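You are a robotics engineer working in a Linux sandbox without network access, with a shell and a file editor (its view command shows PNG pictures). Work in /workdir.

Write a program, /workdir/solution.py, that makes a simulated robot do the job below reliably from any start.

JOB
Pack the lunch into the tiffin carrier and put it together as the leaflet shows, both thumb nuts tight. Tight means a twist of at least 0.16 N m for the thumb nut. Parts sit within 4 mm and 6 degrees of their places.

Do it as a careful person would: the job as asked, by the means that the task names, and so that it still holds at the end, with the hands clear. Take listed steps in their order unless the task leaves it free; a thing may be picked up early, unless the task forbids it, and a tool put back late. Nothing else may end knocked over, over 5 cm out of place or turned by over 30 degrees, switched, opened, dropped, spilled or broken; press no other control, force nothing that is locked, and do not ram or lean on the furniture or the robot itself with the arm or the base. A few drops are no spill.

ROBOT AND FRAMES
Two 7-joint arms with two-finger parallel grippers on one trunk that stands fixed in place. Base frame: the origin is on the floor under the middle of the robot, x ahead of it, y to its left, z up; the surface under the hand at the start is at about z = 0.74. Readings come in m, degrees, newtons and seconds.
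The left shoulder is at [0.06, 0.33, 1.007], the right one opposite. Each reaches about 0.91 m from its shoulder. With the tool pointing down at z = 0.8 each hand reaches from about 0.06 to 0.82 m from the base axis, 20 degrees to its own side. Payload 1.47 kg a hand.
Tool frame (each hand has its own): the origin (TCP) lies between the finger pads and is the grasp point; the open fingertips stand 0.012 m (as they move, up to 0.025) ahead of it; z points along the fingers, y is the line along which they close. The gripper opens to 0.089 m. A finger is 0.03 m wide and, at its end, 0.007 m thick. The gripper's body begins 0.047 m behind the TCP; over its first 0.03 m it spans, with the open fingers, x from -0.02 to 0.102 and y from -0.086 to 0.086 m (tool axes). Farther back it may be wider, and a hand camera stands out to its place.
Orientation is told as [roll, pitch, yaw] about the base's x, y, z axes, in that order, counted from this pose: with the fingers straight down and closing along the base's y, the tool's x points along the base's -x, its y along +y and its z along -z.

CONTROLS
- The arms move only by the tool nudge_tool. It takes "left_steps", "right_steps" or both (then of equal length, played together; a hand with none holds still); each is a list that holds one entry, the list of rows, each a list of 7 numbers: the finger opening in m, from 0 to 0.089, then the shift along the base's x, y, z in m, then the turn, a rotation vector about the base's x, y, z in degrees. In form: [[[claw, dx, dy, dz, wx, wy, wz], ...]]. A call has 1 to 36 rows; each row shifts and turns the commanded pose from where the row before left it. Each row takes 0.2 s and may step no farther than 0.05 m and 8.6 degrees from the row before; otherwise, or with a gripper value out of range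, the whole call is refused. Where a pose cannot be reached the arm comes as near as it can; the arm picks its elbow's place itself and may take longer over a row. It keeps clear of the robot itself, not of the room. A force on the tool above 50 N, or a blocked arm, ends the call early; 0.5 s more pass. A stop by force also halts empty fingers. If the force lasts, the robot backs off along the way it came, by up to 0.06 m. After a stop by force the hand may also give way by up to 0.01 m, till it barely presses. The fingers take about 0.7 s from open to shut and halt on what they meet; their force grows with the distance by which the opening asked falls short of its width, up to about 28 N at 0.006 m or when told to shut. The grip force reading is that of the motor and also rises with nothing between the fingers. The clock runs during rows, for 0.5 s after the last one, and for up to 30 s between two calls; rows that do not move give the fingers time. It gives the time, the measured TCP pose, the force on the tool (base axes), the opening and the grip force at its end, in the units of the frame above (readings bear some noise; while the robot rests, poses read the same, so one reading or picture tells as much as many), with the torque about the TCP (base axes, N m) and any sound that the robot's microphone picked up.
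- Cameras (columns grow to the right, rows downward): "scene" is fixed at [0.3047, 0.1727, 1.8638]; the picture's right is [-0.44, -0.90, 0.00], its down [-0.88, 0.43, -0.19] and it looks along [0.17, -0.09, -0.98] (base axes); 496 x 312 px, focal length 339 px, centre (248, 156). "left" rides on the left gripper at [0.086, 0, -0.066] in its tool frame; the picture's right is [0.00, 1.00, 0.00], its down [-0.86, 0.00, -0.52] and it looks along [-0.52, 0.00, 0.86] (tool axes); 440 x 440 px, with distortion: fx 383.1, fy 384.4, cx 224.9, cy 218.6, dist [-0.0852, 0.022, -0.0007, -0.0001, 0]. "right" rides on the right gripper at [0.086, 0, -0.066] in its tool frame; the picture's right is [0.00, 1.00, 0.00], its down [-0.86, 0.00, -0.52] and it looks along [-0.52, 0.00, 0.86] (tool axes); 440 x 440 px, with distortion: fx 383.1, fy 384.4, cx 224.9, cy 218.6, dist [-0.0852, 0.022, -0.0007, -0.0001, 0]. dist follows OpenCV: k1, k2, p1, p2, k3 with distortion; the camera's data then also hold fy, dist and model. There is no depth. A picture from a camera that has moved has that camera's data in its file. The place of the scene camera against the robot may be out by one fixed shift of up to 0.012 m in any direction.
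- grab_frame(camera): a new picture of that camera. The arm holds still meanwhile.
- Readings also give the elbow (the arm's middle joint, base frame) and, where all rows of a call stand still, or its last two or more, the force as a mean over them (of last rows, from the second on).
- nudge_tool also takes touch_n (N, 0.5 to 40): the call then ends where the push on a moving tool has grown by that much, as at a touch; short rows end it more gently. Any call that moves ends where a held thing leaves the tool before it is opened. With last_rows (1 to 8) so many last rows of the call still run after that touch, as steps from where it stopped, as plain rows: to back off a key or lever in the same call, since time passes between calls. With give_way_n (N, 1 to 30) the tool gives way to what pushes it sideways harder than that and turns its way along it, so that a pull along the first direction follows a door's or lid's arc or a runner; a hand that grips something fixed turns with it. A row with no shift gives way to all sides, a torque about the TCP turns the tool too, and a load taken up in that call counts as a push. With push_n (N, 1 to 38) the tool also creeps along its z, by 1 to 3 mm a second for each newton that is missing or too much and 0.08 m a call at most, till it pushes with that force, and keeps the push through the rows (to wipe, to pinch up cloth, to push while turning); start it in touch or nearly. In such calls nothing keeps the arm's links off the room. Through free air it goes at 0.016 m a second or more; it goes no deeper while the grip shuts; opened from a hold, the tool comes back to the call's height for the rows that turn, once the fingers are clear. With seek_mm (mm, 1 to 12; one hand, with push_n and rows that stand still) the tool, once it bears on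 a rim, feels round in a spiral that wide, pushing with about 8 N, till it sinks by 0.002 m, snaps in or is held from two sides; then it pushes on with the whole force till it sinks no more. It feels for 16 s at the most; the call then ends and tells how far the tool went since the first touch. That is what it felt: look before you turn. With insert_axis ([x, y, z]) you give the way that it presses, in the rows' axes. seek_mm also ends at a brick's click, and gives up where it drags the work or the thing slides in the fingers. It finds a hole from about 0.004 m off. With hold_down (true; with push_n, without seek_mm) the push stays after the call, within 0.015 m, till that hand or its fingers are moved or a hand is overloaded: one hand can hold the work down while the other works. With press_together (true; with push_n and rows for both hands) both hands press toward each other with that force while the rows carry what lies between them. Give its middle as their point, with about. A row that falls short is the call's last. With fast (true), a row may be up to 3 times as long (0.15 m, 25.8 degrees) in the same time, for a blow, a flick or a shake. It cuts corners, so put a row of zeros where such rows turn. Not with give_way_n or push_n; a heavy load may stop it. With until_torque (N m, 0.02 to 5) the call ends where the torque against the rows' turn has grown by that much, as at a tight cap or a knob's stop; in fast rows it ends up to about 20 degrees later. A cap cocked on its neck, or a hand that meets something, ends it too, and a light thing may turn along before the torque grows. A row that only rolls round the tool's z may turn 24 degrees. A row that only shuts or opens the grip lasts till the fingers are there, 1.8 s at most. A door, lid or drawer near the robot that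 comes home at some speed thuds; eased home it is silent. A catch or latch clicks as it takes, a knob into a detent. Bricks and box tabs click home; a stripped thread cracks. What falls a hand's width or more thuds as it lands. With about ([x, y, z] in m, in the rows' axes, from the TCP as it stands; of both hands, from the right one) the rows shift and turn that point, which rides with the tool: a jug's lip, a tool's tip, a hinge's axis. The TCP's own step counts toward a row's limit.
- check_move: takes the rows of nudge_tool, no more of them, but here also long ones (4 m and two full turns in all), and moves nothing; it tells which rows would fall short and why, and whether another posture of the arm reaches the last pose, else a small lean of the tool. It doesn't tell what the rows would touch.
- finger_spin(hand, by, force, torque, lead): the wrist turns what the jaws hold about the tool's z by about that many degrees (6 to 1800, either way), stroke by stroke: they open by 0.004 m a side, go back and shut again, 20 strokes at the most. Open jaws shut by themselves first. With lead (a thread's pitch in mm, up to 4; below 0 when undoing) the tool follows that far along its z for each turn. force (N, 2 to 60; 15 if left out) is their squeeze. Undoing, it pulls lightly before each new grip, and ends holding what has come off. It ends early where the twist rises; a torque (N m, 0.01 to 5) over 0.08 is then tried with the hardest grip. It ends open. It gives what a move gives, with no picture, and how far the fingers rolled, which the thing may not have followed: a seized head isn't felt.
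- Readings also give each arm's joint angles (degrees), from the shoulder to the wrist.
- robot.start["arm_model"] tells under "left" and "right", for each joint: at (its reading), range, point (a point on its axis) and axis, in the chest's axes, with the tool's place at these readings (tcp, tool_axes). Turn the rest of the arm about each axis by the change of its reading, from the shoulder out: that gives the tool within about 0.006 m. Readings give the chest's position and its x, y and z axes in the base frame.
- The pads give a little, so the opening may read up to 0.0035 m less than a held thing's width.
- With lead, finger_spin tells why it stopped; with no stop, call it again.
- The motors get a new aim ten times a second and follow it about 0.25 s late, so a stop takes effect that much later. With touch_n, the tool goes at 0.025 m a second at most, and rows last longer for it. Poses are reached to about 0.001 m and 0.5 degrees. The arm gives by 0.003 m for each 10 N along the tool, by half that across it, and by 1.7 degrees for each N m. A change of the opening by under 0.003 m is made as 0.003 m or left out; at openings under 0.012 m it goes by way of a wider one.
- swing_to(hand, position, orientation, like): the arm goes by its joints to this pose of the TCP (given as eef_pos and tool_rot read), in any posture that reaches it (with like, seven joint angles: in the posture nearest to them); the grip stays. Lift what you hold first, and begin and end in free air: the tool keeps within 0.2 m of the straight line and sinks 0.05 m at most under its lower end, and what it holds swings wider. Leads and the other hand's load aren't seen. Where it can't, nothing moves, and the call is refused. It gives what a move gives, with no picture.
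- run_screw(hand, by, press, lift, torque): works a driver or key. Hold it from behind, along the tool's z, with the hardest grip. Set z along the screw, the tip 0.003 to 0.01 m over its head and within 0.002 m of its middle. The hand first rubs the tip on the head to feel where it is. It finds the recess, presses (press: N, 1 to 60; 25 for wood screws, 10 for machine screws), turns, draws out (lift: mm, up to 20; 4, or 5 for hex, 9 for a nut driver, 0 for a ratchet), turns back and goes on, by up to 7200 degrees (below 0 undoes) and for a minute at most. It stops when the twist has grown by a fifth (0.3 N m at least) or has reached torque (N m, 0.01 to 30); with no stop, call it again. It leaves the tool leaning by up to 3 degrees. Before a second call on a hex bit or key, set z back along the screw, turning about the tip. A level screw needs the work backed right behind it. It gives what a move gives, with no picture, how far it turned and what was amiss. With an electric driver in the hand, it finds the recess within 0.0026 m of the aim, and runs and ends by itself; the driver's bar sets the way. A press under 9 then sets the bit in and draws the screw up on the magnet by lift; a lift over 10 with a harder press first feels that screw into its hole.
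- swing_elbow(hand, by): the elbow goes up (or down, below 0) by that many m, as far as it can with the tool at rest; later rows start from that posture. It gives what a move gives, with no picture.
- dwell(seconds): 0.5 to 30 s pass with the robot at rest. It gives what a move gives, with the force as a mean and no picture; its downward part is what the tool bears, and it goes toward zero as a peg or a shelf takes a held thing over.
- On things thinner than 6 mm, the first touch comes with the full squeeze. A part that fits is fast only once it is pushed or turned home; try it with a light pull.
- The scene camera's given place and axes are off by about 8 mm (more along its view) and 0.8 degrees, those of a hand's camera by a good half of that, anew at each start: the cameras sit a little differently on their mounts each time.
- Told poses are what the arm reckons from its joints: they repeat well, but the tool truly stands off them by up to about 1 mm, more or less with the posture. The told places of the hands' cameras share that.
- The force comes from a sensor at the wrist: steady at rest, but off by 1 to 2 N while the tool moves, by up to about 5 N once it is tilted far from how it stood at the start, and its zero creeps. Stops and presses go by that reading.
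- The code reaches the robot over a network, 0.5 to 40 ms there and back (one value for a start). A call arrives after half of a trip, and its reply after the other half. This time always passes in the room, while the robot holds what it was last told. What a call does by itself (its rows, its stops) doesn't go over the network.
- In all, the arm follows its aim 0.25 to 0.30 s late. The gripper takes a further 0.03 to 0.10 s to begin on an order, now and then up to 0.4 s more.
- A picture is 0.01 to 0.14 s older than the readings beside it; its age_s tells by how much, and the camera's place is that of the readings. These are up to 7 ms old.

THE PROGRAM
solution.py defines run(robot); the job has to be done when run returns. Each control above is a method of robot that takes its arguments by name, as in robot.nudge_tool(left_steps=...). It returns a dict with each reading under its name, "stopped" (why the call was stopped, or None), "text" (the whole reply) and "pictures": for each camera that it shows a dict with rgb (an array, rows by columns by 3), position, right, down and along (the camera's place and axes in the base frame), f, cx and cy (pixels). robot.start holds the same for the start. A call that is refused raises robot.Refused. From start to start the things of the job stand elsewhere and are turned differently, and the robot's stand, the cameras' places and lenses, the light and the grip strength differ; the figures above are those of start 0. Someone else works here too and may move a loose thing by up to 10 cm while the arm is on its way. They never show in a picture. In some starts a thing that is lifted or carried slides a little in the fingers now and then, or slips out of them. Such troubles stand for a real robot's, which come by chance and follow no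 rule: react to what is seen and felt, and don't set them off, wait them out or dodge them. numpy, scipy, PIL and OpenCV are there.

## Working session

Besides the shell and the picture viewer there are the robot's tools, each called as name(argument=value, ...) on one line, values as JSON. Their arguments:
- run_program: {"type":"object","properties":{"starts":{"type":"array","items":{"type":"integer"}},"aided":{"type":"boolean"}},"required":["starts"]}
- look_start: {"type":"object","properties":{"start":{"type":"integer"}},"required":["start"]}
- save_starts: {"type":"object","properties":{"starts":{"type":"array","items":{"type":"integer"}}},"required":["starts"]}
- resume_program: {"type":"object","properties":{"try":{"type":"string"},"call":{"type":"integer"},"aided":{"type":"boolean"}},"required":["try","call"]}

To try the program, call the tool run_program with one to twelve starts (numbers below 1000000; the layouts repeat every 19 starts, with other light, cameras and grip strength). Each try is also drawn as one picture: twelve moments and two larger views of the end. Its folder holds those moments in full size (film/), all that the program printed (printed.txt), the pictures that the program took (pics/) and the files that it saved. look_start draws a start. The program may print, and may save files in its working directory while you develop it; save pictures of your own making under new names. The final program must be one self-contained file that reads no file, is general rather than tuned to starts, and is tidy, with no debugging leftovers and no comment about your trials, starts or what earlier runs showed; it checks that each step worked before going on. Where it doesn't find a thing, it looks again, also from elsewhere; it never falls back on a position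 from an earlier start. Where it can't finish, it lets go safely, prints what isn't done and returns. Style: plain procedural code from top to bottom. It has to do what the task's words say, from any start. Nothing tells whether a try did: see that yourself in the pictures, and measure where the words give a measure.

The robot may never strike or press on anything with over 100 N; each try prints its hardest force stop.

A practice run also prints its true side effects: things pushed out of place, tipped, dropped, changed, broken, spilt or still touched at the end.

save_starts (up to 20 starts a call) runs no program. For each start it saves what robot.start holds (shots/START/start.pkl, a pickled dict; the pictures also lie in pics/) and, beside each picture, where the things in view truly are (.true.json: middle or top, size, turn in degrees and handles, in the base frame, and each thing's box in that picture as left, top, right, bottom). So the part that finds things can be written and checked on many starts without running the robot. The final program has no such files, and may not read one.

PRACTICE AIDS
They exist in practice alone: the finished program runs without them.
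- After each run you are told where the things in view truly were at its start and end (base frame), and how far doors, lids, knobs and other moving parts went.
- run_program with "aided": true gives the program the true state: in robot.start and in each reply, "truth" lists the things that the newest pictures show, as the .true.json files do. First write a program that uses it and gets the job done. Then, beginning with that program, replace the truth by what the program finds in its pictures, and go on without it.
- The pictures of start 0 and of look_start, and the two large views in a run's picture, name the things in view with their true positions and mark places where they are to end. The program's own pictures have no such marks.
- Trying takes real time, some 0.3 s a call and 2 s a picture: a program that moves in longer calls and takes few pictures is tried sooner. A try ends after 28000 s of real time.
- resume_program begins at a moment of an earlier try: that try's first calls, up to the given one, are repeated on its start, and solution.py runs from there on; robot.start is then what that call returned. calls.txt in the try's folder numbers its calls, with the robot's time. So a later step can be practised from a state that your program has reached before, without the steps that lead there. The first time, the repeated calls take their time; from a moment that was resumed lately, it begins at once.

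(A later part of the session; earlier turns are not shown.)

View /workdir/v/s0.png

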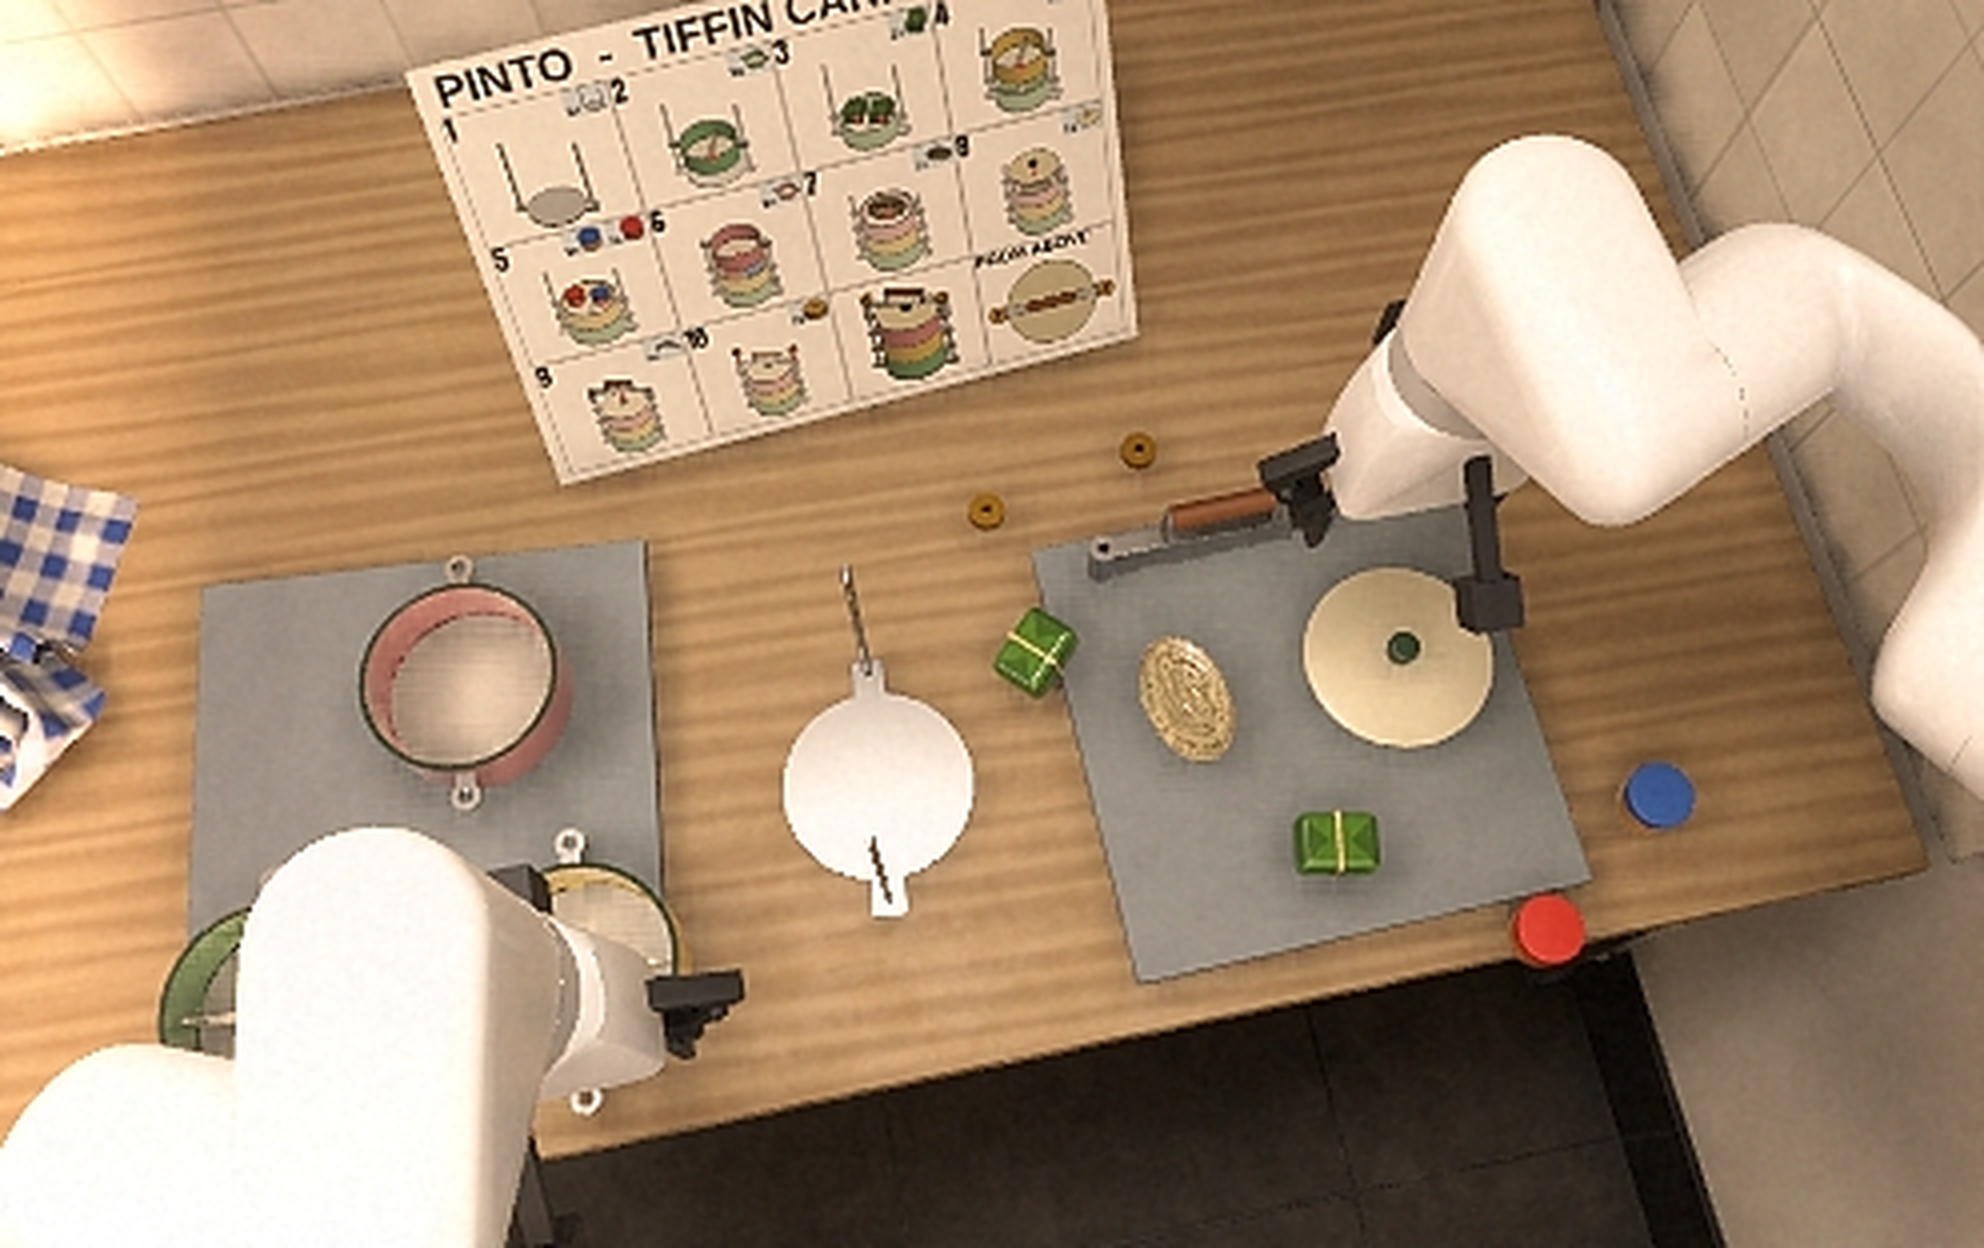

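```bash
cd /workdir; grep -ho '{"name": "leaflet"[^}]*}' shots/*/pics/*.true.json; cat > lib0.py <<'EOF'
import numpy as np, pickle, cv2
from scipy.spatial.transform import Rotation as Rot
R0 = np.diag([-1., 1., -1.])
CAM = np.array([0.086, 0, -0.066])
S = {}
def note(r):
    S['r'] = r
    return r
def pos(h): return np.array(S['r'][h + '_eef_pos'], float)
def rot(h): return Rot.from_euler('xyz', S['r'][h + '_tool_rot'], degrees=True).as_matrix() @ R0
def ori(yaw, pitch=0, roll=0):
    return Rot.from_euler('xyz', [roll, pitch, yaw], degrees=True).as_matrix() @ R0
def rows_to(p0, Ra, p1, Rb, g, step=0.04, ang=8.0):
    d = np.array(p1) - p0
    w = Rot.from_matrix(Rb @ Ra.T).as_rotvec(degrees=True)
    n = int(max(1, np.ceil(np.linalg.norm(d) / step), np.ceil(np.linalg.norm(w) / ang)))
    return [[g, *(d / n), *(w / n)] for _ in range(n)]
def nudge(h, rows, **k):
    for i in range(0, len(rows), 36):
        r = note(S['robot'].nudge_tool(**{h + '_steps': [[list(map(float, x)) for x in rows[i:i + 36]]]}, **k))
    return r
def go(h, p, R=None, g=None, step=0.04, **k):
    if g is not None: S['g' + h] = g
    R = rot(h) if R is None else R
    r = nudge(h, rows_to(pos(h), rot(h), p, R, S.get('g' + h, 0.089), step), **k)
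    e = np.linalg.norm(pos(h) - p)
    if r['stopped'] or e > 0.003: print('go', h, np.round(p, 4), 'err', round(e, 4), r['stopped'], r[h + '_joint angles'])
    return r
def snap(h, name):
    r = S['robot'].grab_frame(camera=h)
    pic = r['pictures'][h]
    pickle.dump(dict(pic=pic, r=S['r'] and {k: v for k, v in S['r'].items() if k != 'pictures'}, truth=r.get('truth')), open(name + '.pkl', 'wb'))
    cv2.imwrite(name + '.png', pic['rgb'][..., ::-1])
    return r
def look_at(h, target, dist, yaw=0, elev=90):
    """camera looks at target; elev 90 = straight down"""
    R = ori(yaw, pitch=elev - 58.9)
    along = R @ np.array([-0.516, 0, 0.857])
    return np.array(target) - along * dist - R @ CAM, R
def thing(name, truth):
    return [t for t in truth if t['name'] == name]
EOF
cat lib0.py > solution.py; cat >> solution.py <<'EOF'
def run(robot):
    S['robot'] = robot; note(robot.start)
    T = robot.start['truth']
    print(T if not isinstance(T,list) else [t['name'] for t in T])
    r = go('left', [0.45, 0.35, 1.1], ori(0))
    print(r.keys()); print(r['text']); print(list(r['pictures']))
    L = np.array([0.88, 0.08, 0.86])
    p, R = look_at('right', L, 0.42, 0, 45)
    print(p)
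    go('right', [0.5,-0.2,1.1])
    go('right', p, R, g=0.089)
    r = snap('right', 'leaf'); print(r.keys(), r['text'], r.get('truth'))
    i=0
    for dz in (0.06, -0.05):
      for dy in (0.12, 0.04,-0.04, -0.12):
        p, R = look_at('right', L + [dz*0.7, dy, dz], 0.24, 0, 40)
        go('right', p, R); snap('right', f'leaf{i}'); i+=1
EOF
```

```text
(no output)
```

```bash
cd /workdir; python3 -c "
import json,glob
for f in sorted(glob.glob('shots/*/pics/*.true.json')):
  for t in json.load(open(f))['things']:
    if 'leaf' in t['name']: print(f,t)
"
```

```text
shots/14/pics/000_left.true.json {'name': 'tiffin leaflet', 'centre': [0.867, 0.013, 0.873], 'size': [0.42, 0.193, 0.265], 'yaw': -94.0, 'tilt': 0, 'foot_top_z': [0.74, 1.005], 'box': [-5, 324, 249, 450]}
shots/14/pics/000_right.true.json {'name': 'tiffin leaflet', 'centre': [0.867, 0.013, 0.873], 'size': [0.42, 0.193, 0.265], 'yaw': -94.0, 'tilt': 0, 'foot_top_z': [0.74, 1.005], 'box': [258, 299, 456, 450]}
shots/14/pics/000_scene.true.json {'name': 'tiffin leaflet', 'centre': [0.867, 0.013, 0.873], 'size': [0.42, 0.193, 0.265], 'yaw': -94.0, 'tilt': 0, 'foot_top_z': [0.74, 1.005], 'box': [116, 36, 241, 166]}
shots/2/pics/000_left.true.json {'name': 'tiffin leaflet', 'centre': [0.787, -0.016, 0.873], 'size': [0.42, 0.193, 0.265], 'yaw': -92.0, 'tilt': 0, 'foot_top_z': [0.74, 1.005], 'box': [-6, 311, 326, 449]}
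shots/2/pics/000_right.true.json {'name': 'tiffin leaflet', 'centre': [0.787, -0.016, 0.873], 'size': [0.42, 0.193, 0.265], 'yaw': -92.0, 'tilt': 0, 'foot_top_z': [0.74, 1.005], 'box': [232, 310, 455, 451]}
shots/2/pics/000_scene.true.json {'name': 'tiffin leaflet', 'centre': [0.787, -0.016, 0.873], 'size': [0.42, 0.193, 0.265], 'yaw': -92.0, 'tilt': 0, 'foot_top_z': [0.74, 1.005], 'box': [191, 0, 325, 90]}
shots/7/pics/000_left.true.json {'name': 'tiffin leaflet', 'centre': [0.792, 0.117, 0.873], 'size': [0.42, 0.193, 0.265], 'yaw': -82.0, 'tilt': 0, 'foot_top_z': [0.74, 1.005], 'box': [57, 276, 399, 447]}
shots/7/pics/000_right.true.json {'name': 'tiffin leaflet', 'centre': [0.792, 0.117, 0.873], 'size': [0.42, 0.193, 0.265], 'yaw': -82.0, 'tilt': 0, 'foot_top_z': [0.74, 1.005], 'box': [299, 296, 456, 450]}
shots/7/pics/000_scene.true.json {'name': 'tiffin leaflet', 'centre': [0.792, 0.117, 0.873], 'size': [0.42, 0.193, 0.265], 'yaw': -82.0, 'tilt': 0, 'foot_top_z': [0.74, 1.005], 'box': [278, 0, 429, 147]}
shots/8/pics/000_left.true.json {'name': 'tiffin leaflet', 'centre': [0.827, 0.162, 0.873], 'size': [0.42, 0.193, 0.265], 'yaw': -88.0, 'tilt': 0, 'foot_top_z': [0.74, 1.005], 'box': [56, 319, 402, 447]}
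shots/8/pics/000_right.true.json {'name': 'tiffin leaflet', 'centre': [0.827, 0.162, 0.873], 'size': [0.42, 0.193, 0.265], 'yaw': -88.0, 'tilt': 0, 'foot_top_z': [0.74, 1.005], 'box': [262, 328, 455, 450]}
shots/8/pics/000_scene.true.json {'name': 'tiffin leaflet', 'centre': [0.827, 0.162, 0.873], 'size': [0.42, 0.193, 0.265], 'yaw': -88.0, 'tilt': 0, 'foot_top_z': [0.74, 1.005], 'box': [87, 30, 216, 180]}
```

```bash
cd /workdir; cat lib0.py > solution.py; cat >> solution.py <<'EOF'
def run(robot):
    S['robot'] = robot; note(robot.start)
    T = robot.start['truth']
    print(T if not isinstance(T,list) else [t['name'] for t in T])
    r = go('left', [0.40, 0.40, 1.1], ori(0))
    print(r.keys()); print(r['text']); print(list(r['pictures']))
    L = np.array([0.867, 0.013, 0.873])
    p, R = look_at('right', L, 0.42, 0, 45)
    print(p)
    go('right', [0.5,-0.2,1.1])
    go('right', p, R, g=0.089)
    r = snap('right', 'leaf'); print(r.keys(), r['text'])
    i=0
    for dz in (0.07, 0.0, -0.075):
      for dy in (0.14, 0.05,-0.05, -0.14)[::1 if dz else -1]:
        p, R = look_at('right', L + [dz*0.7, dy, dz], 0.19, 0, 42)
        go('right', p, R); snap('right', f'leaf{i}'); i+=1
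EOF
```

```text
(no output)
```

run_program(starts=[14], aided=true)

```text
start 14: the program ran to its end; ended at 20 s after 28 calls; force stops 0; side effects: none; picture: runs/003_start14/film.png
truly, at the start (base frame, m): tiffin frame middle [0.563, 0.007, 0.838], turned -91.0 degrees; green tier middle [0.467, 0.409, 0.776], turned -80.0 degrees; yellow tier middle [0.489, 0.206, 0.776], turned -88.0 degrees; pink tier middle [0.688, 0.375, 0.776], turned 147.0 degrees; sticky rice parcel middle [0.697, -0.097, 0.754], turned -107.0 degrees; dressing pot middle [0.378, -0.274, 0.765], turned 178.0 degrees; sticky rice parcel middle [0.422, -0.211, 0.764], turned 91.0 degrees; peanut pot middle [0.403, -0.389, 0.765], turned -151.0 degrees; noodle salad helping middle [0.529, -0.156, 0.765], turned -107.0 degrees; tiffin lid middle [0.542, -0.294, 0.764], turned -91.0 degrees; carrying handle middle [0.652, -0.236, 0.788], turned 87.0 degrees; thumb nut middle [0.717, -0.185, 0.747], turned -43.0 degrees; thumb nut middle [0.434, -0.049, 0.747], turned 110.0 degrees; lunch board middle [0.525, -0.261, 0.745], turned -93.0 degrees; tier board middle [0.55, 0.3, 0.745], turned -90.0 degrees; tiffin leaflet middle [0.867, 0.013, 0.873], turned -94.0 degrees
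truly, at the end (base frame, m): tiffin frame middle [0.563, 0.007, 0.838], turned -91.0 degrees; green tier middle [0.467, 0.409, 0.776], turned -80.0 degrees; yellow tier middle [0.489, 0.206, 0.776], turned -88.0 degrees; pink tier middle [0.688, 0.375, 0.776], turned 147.0 degrees; sticky rice parcel middle [0.697, -0.097, 0.754], turned -107.0 degrees; dressing pot middle [0.378, -0.274, 0.765], turned 178.0 degrees; sticky rice parcel middle [0.422, -0.211, 0.764], turned 91.0 degrees; peanut pot middle [0.403, -0.389, 0.765], turned -151.0 degrees; noodle salad helping middle [0.529, -0.156, 0.765], turned -107.0 degrees; tiffin lid middle [0.542, -0.294, 0.764], turned -91.0 degrees; carrying handle middle [0.652, -0.236, 0.788], turned 87.0 degrees; thumb nut middle [0.717, -0.185, 0.747], turned -43.0 degrees; thumb nut middle [0.434, -0.049, 0.747], turned 110.0 degrees; tiffin leaflet middle [0.867, 0.013, 0.873], turned -94.0 degrees; lunch board middle [0.525, -0.261, 0.745], turned -93.0 degrees; tier board middle [0.55, 0.3, 0.745], turned -90.0 degrees
l', 'peanut pot', 'noodle salad helping', 'tiffin lid', 'carrying handle', 'thumb nut', 'thumb nut', 'lunch board', 'tier board', 'tiffin leaflet']
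dict_keys(['stopped', 'text', 'time_s', 'left_eef_pos', 'left_tool_rot', 'left_ft_force', 'left_moment', 'left_finger_gap', 'left_grip_force', 'left_joint angles', 'left_elbow', 'right_eef_pos', 'right_tool_rot', 'right_ft_force', 'right_moment', 'right_finger_gap', 'right_grip_force', 'right_joint angles', 'right_elbow', "left joints allow a turn about the tool's z of", 'chest position', 'chest axes', 'truth', 'pictures'])
time_s: 1.8
left_eef_pos: [0.3996, 0.4001, 1.0995]
left_tool_rot: [-0.2, -0.1, -0.1]
left_ft_force: [0.1, -0.1, -0.1]
left_moment: [0.01, 0.0, 0.0]
left_finger_gap: 0.0888
left_grip_force: 0.0
left_joint angles: [33.4, -31.6, -32.6, 118.8, -16.2, 88.6, -174.8]
left_elbow: [-0.0211, 0.4169, 1.2799]
right_eef_pos: [0.5475, -0.2463, 0.9887]
right_tool_rot: [0.0, 0.0, 0.1]
right_ft_force: [0.1, -0.4, -0.2]
right_moment: [0.05, 0.01, 0.01]
right_finger_gap: 0.0888
right_grip_force: 0.1
right_joint angles: [-65.3, 29.7, 89.1, 107.0, -30.9, 74.8, -147.5]
right_elbow: [0.1689, -0.4408, 1.261]
left joints allow a turn about the tool's z of: [60.0, -360.0]
chest position: [-0.0001, -0.0001, 1.007]
chest axes: [[1.0, 0.0, 0.0], [0.0, 1.0, 0.0001], [0.0, -0.0001, 1.0]]
[]
[0.66949531 0.013      1.12692979]
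go right [0.6695 0.013  1.1269] err 0.0322 None [22.1, 51.9, 49.1, 20.2, -48.1, 103.9, -143.9]
dict_keys(['stopped', 'text', 'taken', 'truth', 'pictures']) taken
go right [0.8763 0.153  1.0321] err 0.2944 None [21.9, 51.7, 48.8, 21.0, -48.1, 103.4, -143.7]
go right [0.8763 0.063  1.0321] err 0.2543 None [21.8, 51.7, 48.6, 21.2, -47.9, 103.2, -143.7]
go right [ 0.8763 -0.037   1.0321] err 0.2426 None [21.5, 51.6, 48.1, 21.6, -47.3, 102.6, -143.8]
go right [ 0.8763 -0.127   1.0321] err 0.2585 None [20.3, 51.0, 45.6, 23.5, -44.5, 100.9, -144.3]
go right [ 0.8273 -0.127   0.9621] err 0.0978 None [13.2, 62.0, 43.7, 21.7, -45.9, 87.6, -152.8]
go right [ 0.8273 -0.037   0.9621] err 0.0977 None [13.4, 62.1, 42.8, 21.8, -45.1, 87.0, -152.6]
go right [0.8273 0.063  0.9621] err 0.1683 None [13.5, 62.2, 42.4, 21.8, -44.8, 86.8, -152.6]
go right [0.8273 0.153  0.9621] err 0.2487 None [13.7, 62.1, 42.2, 21.9, -44.6, 86.6, -152.5]
go right [0.7748 0.153  0.8871] err 0.2566 None [15.4, 61.1, 33.2, 23.4, -36.5, 84.4, -152.5]
go right [0.7748 0.063  0.8871] err 0.1591 None [18.3, 61.8, 24.2, 23.9, -28.8, 81.6, -152.3]
```

```bash
cd /workdir; ls runs/003_start14 runs/003_start14/*/; cat runs/003_start14/calls.txt | head -20; cat > mont.py <<'EOF'
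import sys,cv2,numpy as np
out=sys.argv[1]; cols=int(sys.argv[2]); sc=float(sys.argv[3]); fs=sys.argv[4:]
ims=[]
for f in fs:
    im=cv2.imread(f); im=cv2.resize(im,None,fx=sc,fy=sc,interpolation=cv2.INTER_CUBIC if sc>1 else cv2.INTER_AREA)
    cv2.putText(im,f.split('/')[-1][:-4],(4,14),cv2.FONT_HERSHEY_SIMPLEX,0.5,(255,0,255),1); ims.append(im)
h=max(i.shape[0] for i in ims); w=max(i.shape[1] for i in ims)
rows=(len(ims)+cols-1)//cols
W=np.zeros((rows*h,cols*w,3),np.uint8)
for k,i in enumerate(ims): W[k//cols*h:k//cols*h+i.shape[0],k%cols*w:k%cols*w+i.shape[1]]=i
cv2.imwrite(out,W)
EOF
cd runs/003_start14; python3 ../../mont.py ../../v/a.png 2 2 leaf.png leaf4.png leaf9.png leaf11.png
```

```text
runs/003_start14:
calls.txt
film
film.png
leaf.pkl
leaf.png
leaf0.pkl
leaf0.png
leaf1.pkl
leaf1.png
leaf10.pkl
leaf10.png
leaf11.pkl
leaf11.png
leaf2.pkl
leaf2.png
leaf3.pkl
leaf3.png
leaf4.pkl
leaf4.png
leaf5.pkl
leaf5.png
leaf6.pkl
leaf6.png
leaf7.pkl
leaf7.png
leaf8.pkl
leaf8.png
leaf9.pkl
leaf9.png
pics
printed.txt
solution.py

runs/003_start14/film/:
00_0s.png
01_0s.png
02_5s.png
03_5s.png
04_5s.png
05_11s.png
06_11s.png
07_16s.png
08_16s.png
09_16s.png
10_20s.png
11_20s.png

runs/003_start14/pics/:
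000_left.json
000_left.png
000_right.json
000_right.png
000_scene.json
000_scene.png
005_right.json
005_right.png
007_right.json
007_right.png
009_right.json
009_right.png
011_right.json
011_right.png
013_right.json
013_right.png
016_right.json
016_right.png
018_right.json
018_right.png
020_right.json
020_right.png
022_right.json
022_right.png
024_right.json
024_right.png
027_right.json
027_right.png
029_right.json
029_right.png
031_right.json
031_right.png
1 1.8 s nudge_tool
2 3.1 s nudge_tool
3 5.4 s nudge_tool
4 5.4 s grab_frame
5 6.2 s nudge_tool
6 6.2 s grab_frame
7 6.9 s nudge_tool
8 7.0 s grab_frame
9 7.7 s nudge_tool
10 7.8 s grab_frame
11 9.0 s nudge_tool
12 9.0 s grab_frame
13 10.9 s nudge_tool
14 10.9 s grab_frame
15 12.0 s nudge_tool
16 12.1 s grab_frame
17 12.8 s nudge_tool
18 12.8 s grab_frame
19 13.6 s nudge_tool
20 13.6 s grab_frame
```

View /workdir/v/a.png

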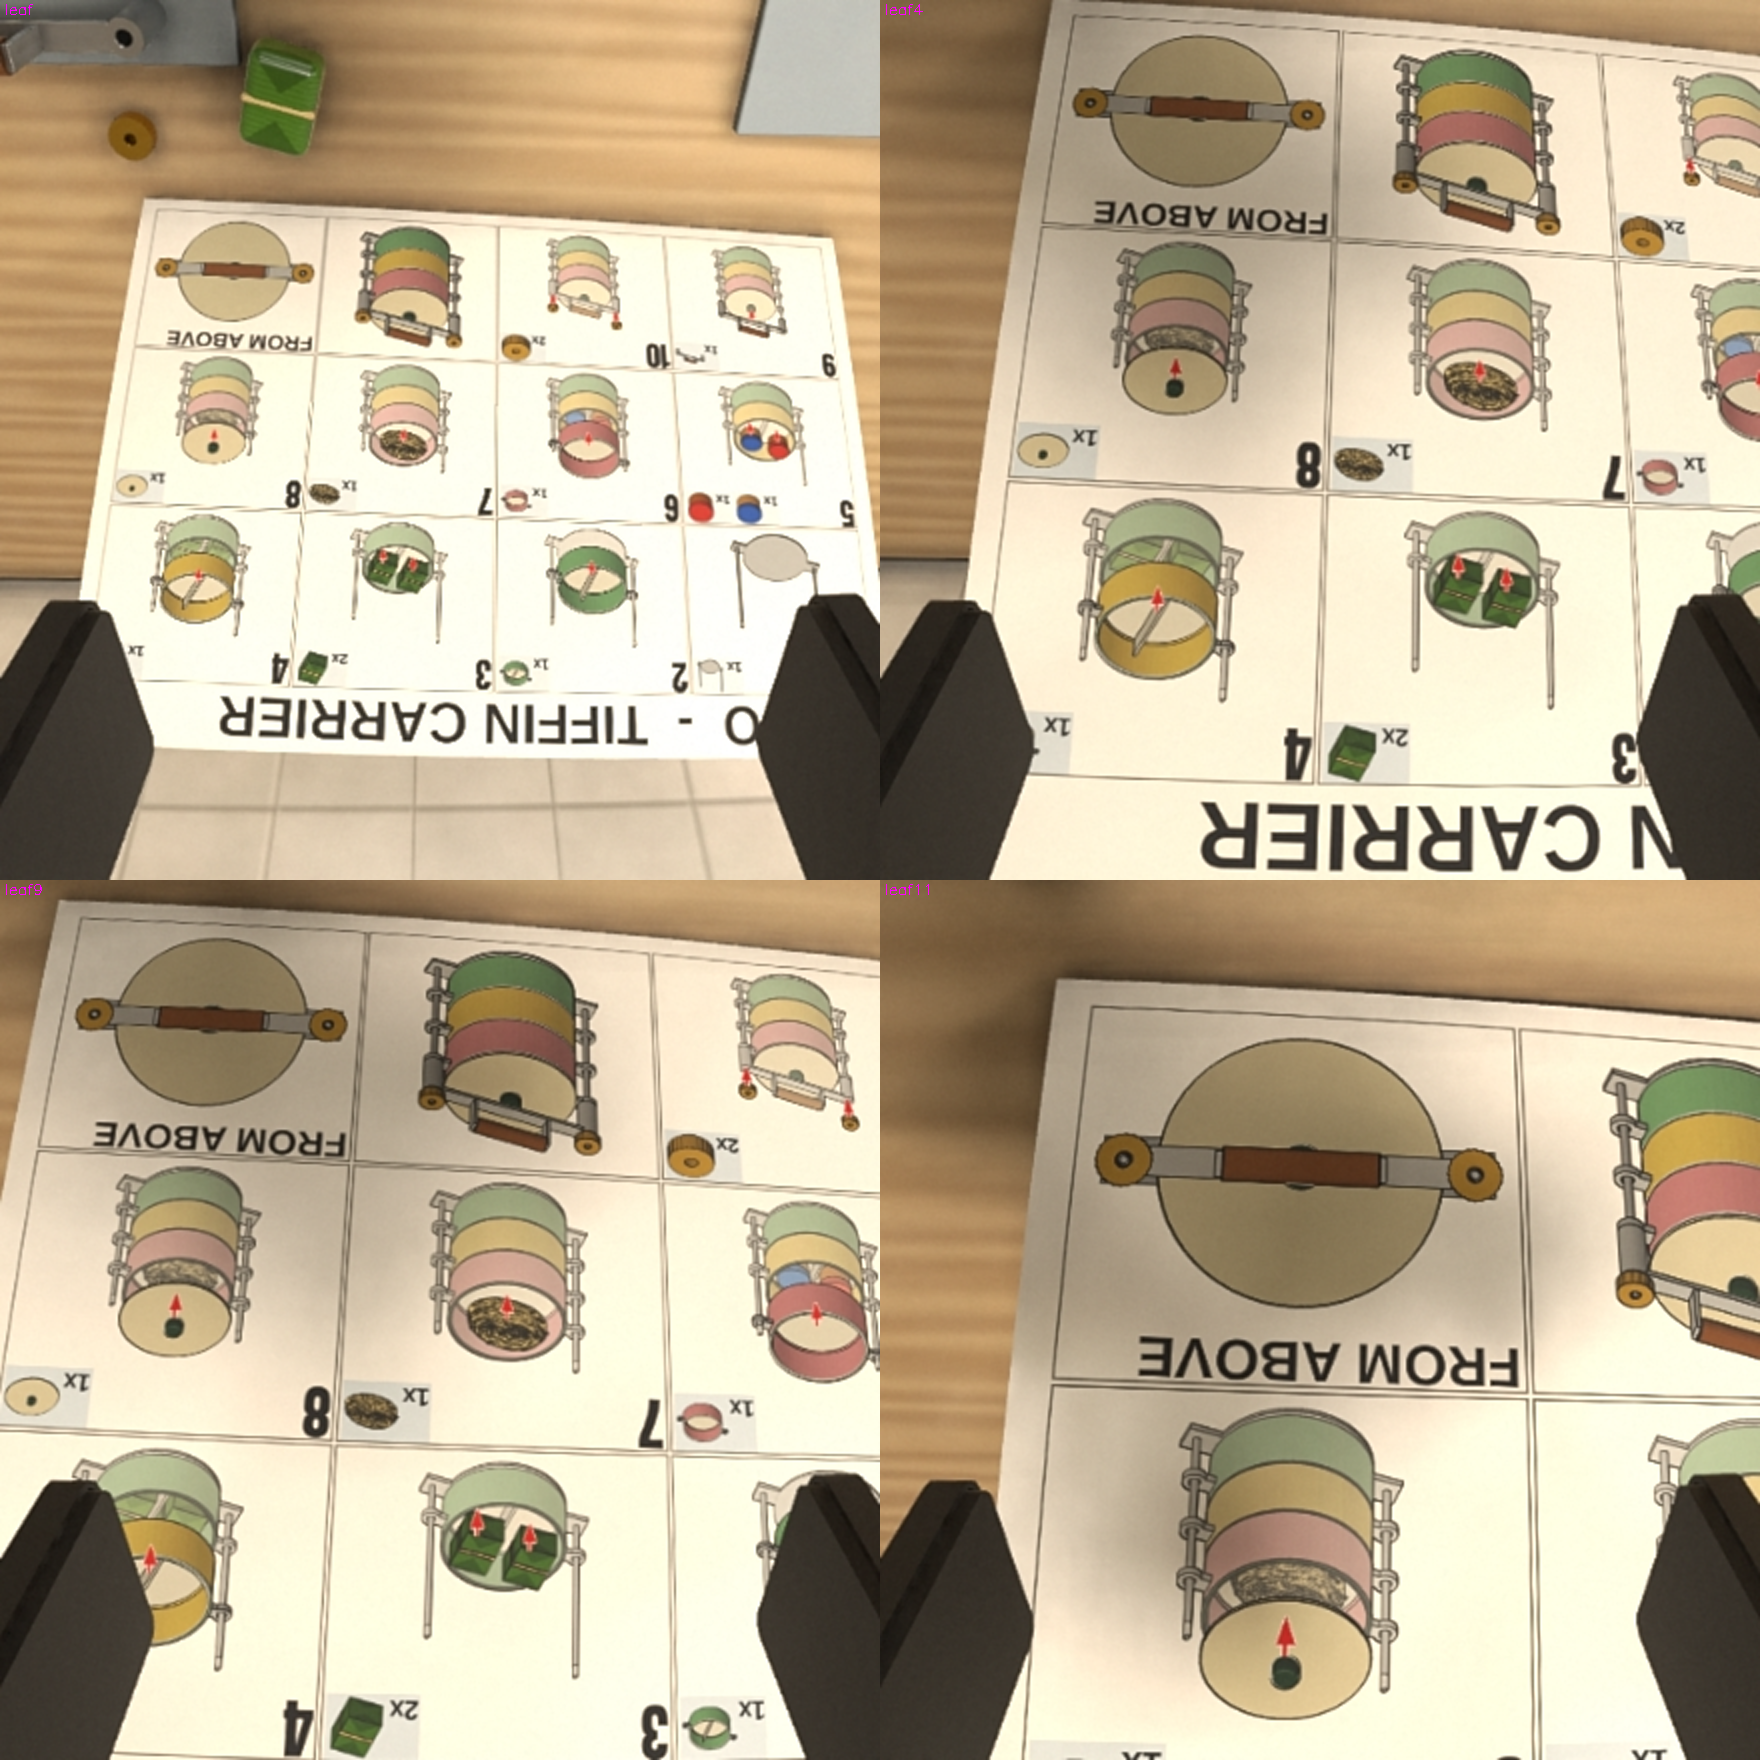

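View /workdir/runs/003_start14/film.png

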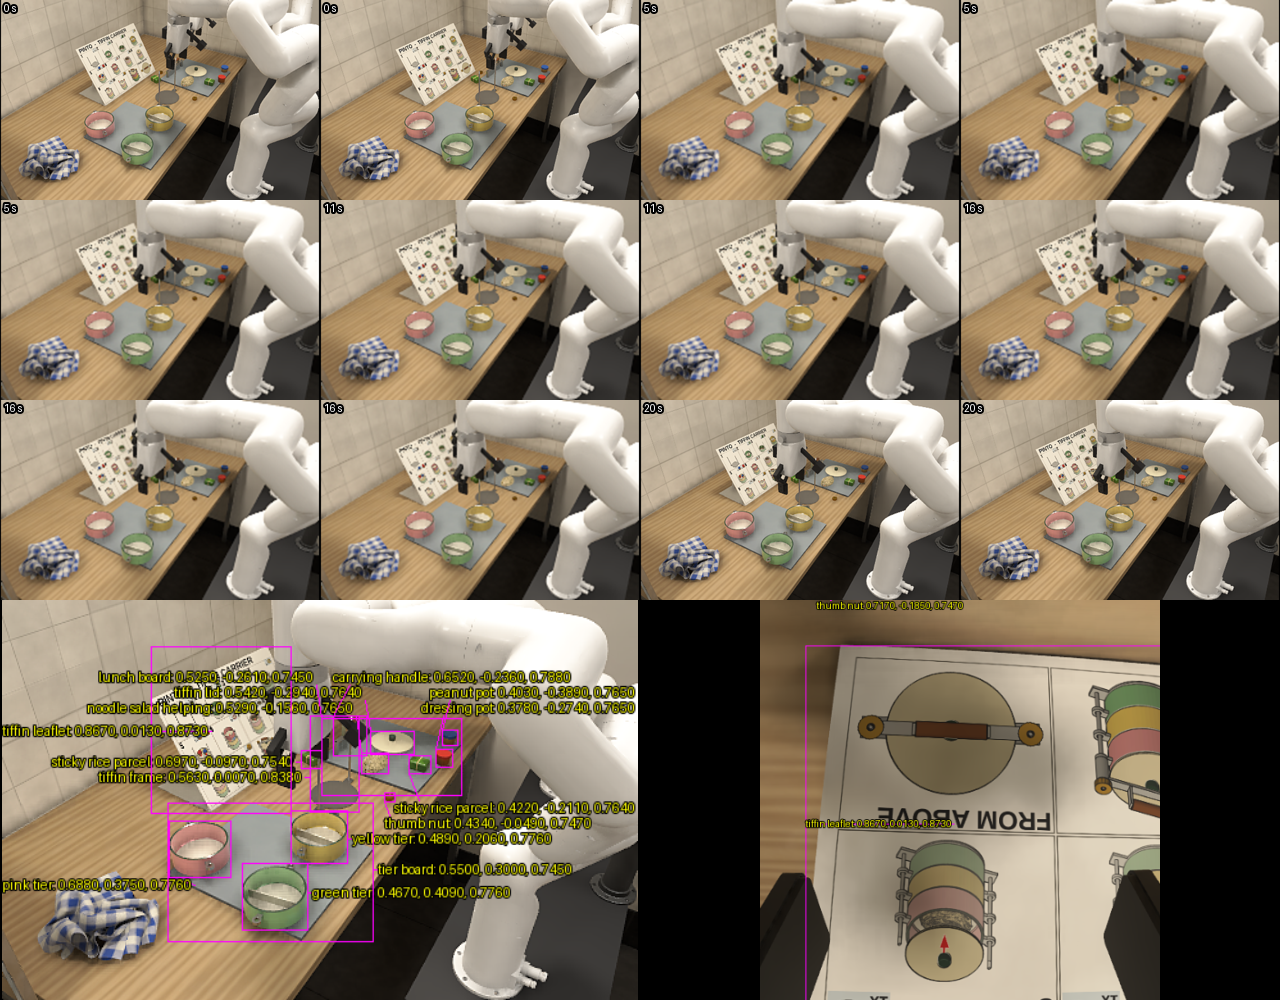

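```bash
cd /workdir; cat > kin.py <<'EOF'
import numpy as np, pickle
from scipy.spatial.transform import Rotation as Rot
R0 = np.diag([-1., 1., -1.])
class Arm:
    def __init__(s, start, h):
        m = start['arm_model'][h]
        s.at = np.array(m['at']); s.rng = np.array(m['range']); s.pt = np.array(m['point']); s.ax = np.array(m['axis'])
        s.ax /= np.linalg.norm(s.ax, axis=1)[:, None]
        s.tcp = np.array(m['tcp']); s.R = np.array(m['tool_axes']).T
        s.c = np.array(start['chest position'])
    def fk(s, q):
        R = np.eye(3); t = np.zeros(3); P = []; A = []
        for i in range(7):
            P.append(R @ s.pt[i] + t); A.append(R @ s.ax[i])
            Ri = Rot.from_rotvec(s.ax[i] * np.radians(q[i] - s.at[i])).as_matrix()
            t = t + R @ (s.pt[i] - Ri @ s.pt[i]); R = R @ Ri
        return R @ s.tcp + t + s.c, R @ s.R, np.array(P) + s.c, np.array(A)
    def ik(s, p, R, q, it=60):
        q = np.array(q, float)
        for _ in range(it):
            x, X, P, A = s.fk(q)
            e = np.r_[p - x, 0.3 * Rot.from_matrix(R @ X.T).as_rotvec()]
            if np.linalg.norm(e) < 1e-4: break
            J = np.vstack([np.cross(A, x - P).T, 0.3 * A.T])
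            d = J.T @ np.linalg.solve(J @ J.T + 1e-4 * np.eye(6), e)
            d *= min(1, 0.3 / np.abs(d).max())
            q = np.clip(q + np.degrees(d), s.rng[:, 0], s.rng[:, 1])
        return q, np.linalg.norm(e)
if __name__ == '__main__':
    st = pickle.load(open('shots/14/start.pkl', 'rb'))
    for h in ('left', 'right'):
        a = Arm(st, h)
        x, X, P, A = a.fk(np.zeros(7)); print(h, x.round(4), X.round(3), P.round(4), A.round(3), sep='\n')
    a = Arm(st, 'right')
    print(a.fk([22.1, 51.9, 49.1, 20.2, -48.1, 103.9, -143.9])[0])
    for z in (0.76, 0.85, 0.95, 1.0, 1.05, 1.1, 1.15):
        ok = []
        for r in np.arange(0.4, 0.9, 0.005):
            q, e = a.ik(np.array([0.06 + r, -0.33, z]), R0, [0, 20, 0, 80, 0, 60, -170])
            if e < 5e-4 and q[3] > 24: ok.append(r)
        print(z, max(ok))
EOF
python3 kin.py
```

```text
left
[-0.0412  0.33    1.8893]
[[-1. -0. -0.]
 [ 0. -1.  0.]
 [-0.  0.  1.]]
[[ 0.0599  0.33    1.007 ]
 [ 0.0599  0.33    1.007 ]
 [ 0.0599  0.33    1.3   ]
 [ 0.1124  0.33    1.3   ]
 [ 0.0348  0.33    1.6425]
 [ 0.0348  0.33    1.6425]
 [-0.0412  0.33    1.7395]]
[[ 0.  0. -1.]
 [ 0.  1.  0.]
 [ 0.  0. -1.]
 [-0.  1. -0.]
 [ 0. -0. -1.]
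 [ 0.  1. -0.]
 [ 0. -0. -1.]]
right
[-0.0411 -0.3301  1.8893]
[[-1. -0. -0.]
 [ 0. -1. -0.]
 [-0. -0.  1.]]
[[ 0.0599 -0.33    1.007 ]
 [ 0.0599 -0.33    1.007 ]
 [ 0.0599 -0.33    1.3   ]
 [ 0.1124 -0.33    1.3   ]
 [ 0.0349 -0.33    1.6425]
 [ 0.0349 -0.33    1.6425]
 [-0.0411 -0.3301  1.7395]]
[[ 0.  0.  1.]
 [-0.  1.  0.]
 [ 0. -0.  1.]
 [-0.  1.  0.]
 [-0. -0.  1.]
 [ 0.  1.  0.]
 [-0. -0.  1.]]
[ 0.64802601 -0.01093862  1.12387993]
0.76 0.7000000000000003
0.85 0.6800000000000003Traceback (most recent call last):
  File "/workdir/kin.py", line 41, in <module>
    print(z, max(ok))
             ~~~^^^^
ValueError: max() iterable argument is empty
```

```bash
cd /workdir; cat lib0.py > solution.py; cat >> solution.py <<'EOF'
def run(robot):
    S['robot'] = robot; note(robot.start)
    L = np.array([0.792, 0.117, 0.873]); a = np.radians(8)
    fw = np.array([np.cos(a), np.sin(a), 0]); lf = np.array([-np.sin(a), np.cos(a), 0]); up = fw*0.589+np.array([0,0,0.808])
    go('right', [0.35,-0.3,1.08])
    go('left', [0.55, 0.25, 1.08], ori(0))
    for n,(u,v) in dict(p2=(0.05,0.075),p3=(-0.05,0.075),p7=(-0.05,-0.015),p6=(0.05,-0.015),p5=(0.15,-0.015),p1=(0.15,0.075)).items():
        p, R = look_at('left', L + lf*u + up*v, 0.145, 5, 36)
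        go('left', p, R); snap('left', n)
    go('left', [0.55, 0.3, 1.05], ori(10))
    for n,t in dict(green=(0.351,0.474,0.78), yellow=(0.355,0.298,0.78), pink=(0.531,0.395,0.78)).items():
        for k,(yaw,el,d) in enumerate([(20,90,0.24),(30,50,0.22),(110,45,0.22)]):
            p, R = look_at('left', t, d, yaw, el); go('left', p, R); snap('left', f'{n}{k}')
        go('left', pos('left')+[0,0,0.1], ori(20))
    go('left', [0.4,0.4,1.05], ori(20))
    go('right', [0.4,-0.1,1.05], ori(0))
    for n,t,d in [('handle',(0.565,-0.13,0.79),0.22),('lid',(0.46,-0.23,0.76),0.18),('nut',(0.324,-0.336,0.747),0.135),('noodle',(0.42,-0.065,0.765),0.15)]:
        for k,(yaw,el) in enumerate([(-10,90),(-10,50)]):
            p, R = look_at('right', t, d+(0.02 if k else 0), yaw, el); go('right', p, R); snap('right', f'{n}{k}')
        go('right', pos('right')+[0,0,0.05])
    go('right', [0.35,-0.05,1.03], ori(0))
    p, R = look_at('right', (0.504,0.11,0.85), 0.33, 0, 55); go('right', p, R); snap('right', 'frame0')
    go('right', [0.45,0.03,1.03], ori(0))
    p, R = look_at('right', (0.507,0.033,0.93), 0.13, 0, 35); go('right', p, R); snap('right', 'frame1')
    go('right', [0.45,0.03,1.03], ori(0))
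    p, R = look_at('right', (0.504,0.11,0.93), 0.2, 0, 90); go('right', p, R); snap('right', 'frame2')
EOF
```

```text
(no output)
```

run_program(starts=[7], aided=true)

```text
start 7: the program ran to its end; ended at 80 s after 67 calls; force stops 0; side effects: none; picture: runs/004_start7/film.png
truly, at the start (base frame, m): tiffin frame middle [0.504, 0.11, 0.838], turned -88.0 degrees; green tier middle [0.351, 0.474, 0.776], turned 180.0 degrees; yellow tier middle [0.355, 0.298, 0.776], turned 166.0 degrees; pink tier middle [0.531, 0.395, 0.776], turned 90.0 degrees; sticky rice parcel middle [0.391, 0.026, 0.754], turned 115.0 degrees; dressing pot middle [0.497, -0.037, 0.765], turned 150.0 degrees; sticky rice parcel middle [0.617, -0.087, 0.754], turned 176.0 degrees; peanut pot middle [0.618, -0.217, 0.755], turned -71.0 degrees; noodle salad helping middle [0.42, -0.065, 0.765], turned 90.0 degrees; tiffin lid middle [0.46, -0.23, 0.764], turned 90.0 degrees; carrying handle middle [0.565, -0.13, 0.788], turned 90.0 degrees; thumb nut middle [0.634, 0.225, 0.747], turned 141.0 degrees; thumb nut middle [0.324, -0.336, 0.747], turned 106.0 degrees; lunch board middle [0.44, -0.16, 0.745], turned -90.0 degrees; tier board middle [0.431, 0.396, 0.745], turned -90.0 degrees; tiffin leaflet middle [0.792, 0.117, 0.873], turned -82.0 degrees
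truly, at the end (base frame, m): tiffin frame middle [0.504, 0.11, 0.838], turned -88.0 degrees; green tier middle [0.351, 0.474, 0.776], turned 180.0 degrees; yellow tier middle [0.355, 0.298, 0.776], turned 166.0 degrees; pink tier middle [0.531, 0.395, 0.776], turned 90.0 degrees; sticky rice parcel middle [0.391, 0.026, 0.754], turned 115.0 degrees; dressing pot middle [0.497, -0.037, 0.765], turned 150.0 degrees; sticky rice parcel middle [0.617, -0.087, 0.754], turned 176.0 degrees; peanut pot middle [0.618, -0.217, 0.755], turned -71.0 degrees; noodle salad helping middle [0.42, -0.065, 0.765], turned 90.0 degrees; carrying handle middle [0.565, -0.13, 0.788], turned 90.0 degrees; thumb nut middle [0.634, 0.225, 0.747], turned 141.0 degrees; thumb nut middle [0.324, -0.336, 0.747], turned 106.0 degrees; tier board middle [0.431, 0.396, 0.745], turned -90.0 degrees; tiffin leaflet middle [0.8, 0.119, 0.873], turned -83.0 degrees; lunch board middle [0.44, -0.16, 0.745], turned -90.0 degrees
go right [ 0.35 -0.3   1.08] err 0.0934 stopped in row 2 (right hand): the arm was blocked (forearm on something outside); the commanded pose is now the measured one [57.4, -28.3, -30.9, 122.3, -14.5, 82.7, -148.8]
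go left [0.8304 0.0726 0.9916] err 0.0666 None [23.4, 63.6, -30.1, 25.6, 20.0, 71.7, -163.4]
go right [0.5437 0.11   1.0291] err 0.0518 None [35.8, 52.1, 5.7, 28.0, 7.7, 113.9, -137.9]
```

```bash
cd /workdir; python3 -c "
from kin import *
st=pickle.load(open('shots/7/start.pkl','rb'))
a=Arm(st,'right'); print(st['right_joint angles'], st['right_elbow'])
x,X,P,A=a.fk([57.4, -28.3, -30.9, 122.3, -14.5, 82.7, -148.8]); print(x,P.round(3))
for i in range(19):
    st=pickle.load(open(f'shots/{i}/start.pkl','rb')); print(i,st['right_joint angles'], st['right_elbow'], st['left_joint angles'],st['pictures']['scene']['position'])
"; cd runs/004_start7; python3 - <<'EOF'
import cv2,numpy as np
ims=[cv2.resize(cv2.imread(f'{n}.png')[::-1,::-1],None,fx=1.5,fy=1.5,interpolation=cv2.INTER_CUBIC) for n in 'p1 p2 p3 p5 p6 p7'.split()]
cv2.imwrite('../../v/a.png',np.vstack([np.hstack(ims[:3]),np.hstack(ims[3:])]))
EOF
```

```text
[62.6, -26.5, -34.6, 120.5, -14.9, 82.1, -147.0] [0.0442, -0.4251, 1.2889]
[ 0.40276928 -0.22341852  1.0709065 ] [[ 0.06  -0.33   1.007]
 [ 0.06  -0.33   1.007]
 [-0.015 -0.447  1.265]
 [ 0.029 -0.428  1.286]
 [ 0.337 -0.262  1.318]
 [ 0.337 -0.262  1.318]
 [ 0.402 -0.223  1.221]]
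0 [-67.2, 29.5, 92.4, 107.3, -30.5, 76.2, -146.4] [0.1639, -0.441, 1.2631] [37.8, -22.1, -16.2, 126.1, -6.2, 75.2, -155.6] [0.3047 0.1727 1.8638]
1 [68.9, -29.9, -54.3, 124.1, -25.1, 75.6, -155.4] [0.057, -0.4571, 1.2759] [41.4, -9.6, -13.4, 118.3, -2.3, 71.1, -151.0] [0.1283 0.9894 2.2335]
2 [74.4, -41.7, -43.3, 127.5, -27.3, 86.0, -138.7] [0.0501, -0.5, 1.251] [28.0, -3.0, 2.8, 116.6, 0.2, 66.4, -149.2] [-0.0705 -0.0573  2.1073]
3 [46.5, -14.7, -8.1, 111.6, -2.0, 82.9, -141.1] [0.049, -0.3531, 1.3041] [44.1, -29.5, -22.4, 120.9, -10.8, 86.8, -155.0] [0.0402 0.3215 2.1655]
4 [28.1, -2.3, 4.0, 107.8, 0.2, 74.4, -148.0] [0.0941, -0.308, 1.3019] [-91.4, 49.4, 113.4, 115.7, -44.2, 89.4, -147.1] [0.195  0.2976 2.1591]
5 [-30.3, 23.6, 50.3, 91.7, -18.7, 73.6, -157.1] [0.208, -0.37, 1.2622] [36.6, -24.9, -16.3, 125.9, -6.9, 78.2, -156.7] [0.281  0.0514 1.8355]
6 [83.3, -20.6, -52.1, 124.2, -17.2, 69.7, -140.9] [0.093, -0.407, 1.293] [38.8, -17.2, -15.0, 125.2, -4.6, 71.5, -154.1] [ 0.4017 -0.4643  1.7046]
7 [62.6, -26.5, -34.6, 120.5, -14.9, 82.1, -147.0] [0.0442, -0.4251, 1.2889] [61.2, -12.1, -31.2, 114.5, -6.4, 76.0, -147.9] [ 0.2077 -0.1667  1.7817]
8 [47.8, -19.2, -11.1, 117.1, -3.6, 81.8, -142.1] [0.036, -0.3718, 1.3012] [37.2, -15.2, -12.3, 120.5, -3.4, 74.4, -153.8] [0.2122 0.824  1.5246]
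9 [73.2, -45.0, -40.0, 123.4, -27.0, 93.5, -139.2] [0.0409, -0.5109, 1.243] [34.1, -6.9, 7.0, 103.3, 0.8, 83.6, -138.9] [0.1811 0.9679 1.7332]
10 [36.2, -8.9, 4.0, 106.9, 0.5, 82.0, -140.0] [0.0629, -0.3231, 1.3051] [55.6, -17.5, -40.7, 121.1, -11.9, 72.7, -160.2] [0.029  1.0505 1.6429]
11 [91.5, -42.5, -53.2, 114.3, -32.8, 93.7, -135.5] [0.1068, -0.5029, 1.244] [39.9, -12.1, -1.1, 112.4, -0.2, 79.7, -141.1] [0.1463 0.7312 1.5049]
12 [45.2, -14.5, -6.9, 117.2, -1.7, 77.1, -141.1] [0.0493, -0.3511, 1.3041] [43.1, -37.7, -23.6, 125.4, -14.2, 89.9, -155.9] [0.3364 0.8041 1.5211]
13 [82.4, -24.8, -49.8, 121.2, -19.2, 76.1, -139.9] [0.088, -0.427, 1.2871] [39.5, -12.5, -13.6, 123.9, -3.2, 68.4, -152.6] [0.0508 0.9323 1.6211]
14 [-65.4, 29.7, 89.1, 107.0, -30.9, 74.8, -147.5] [0.1689, -0.4408, 1.261] [38.0, -19.5, -14.5, 116.9, -4.8, 81.9, -155.1] [-0.0063  1.0127  1.5732]
15 [60.2, -11.4, -30.1, 113.0, -5.8, 76.9, -148.1] [0.0761, -0.3548, 1.303] [58.9, -38.0, -32.3, 122.6, -19.2, 90.7, -148.0] [ 0.1539 -0.002   1.8273]
16 [63.3, -30.9, -24.9, 122.1, -12.5, 86.6, -137.8] [0.0311, -0.438, 1.283] [53.0, -24.9, -27.1, 117.0, -11.1, 85.5, -151.2] [0.322  1.0074 1.6825]
17 [25.4, -4.3, 4.3, 118.6, 0.3, 65.7, -150.5] [0.086, -0.3132, 1.303] [66.0, -44.3, -36.8, 125.8, -24.8, 92.1, -143.1] [0.2842 0.8792 1.4471]
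18 [42.9, -8.6, -13.8, 113.3, -2.1, 75.1, -150.3] [0.073, -0.3351, 1.3039] [66.7, -41.2, -48.5, 124.6, -29.7, 86.0, -151.4] [0.4678 0.9736 1.385 ]
```

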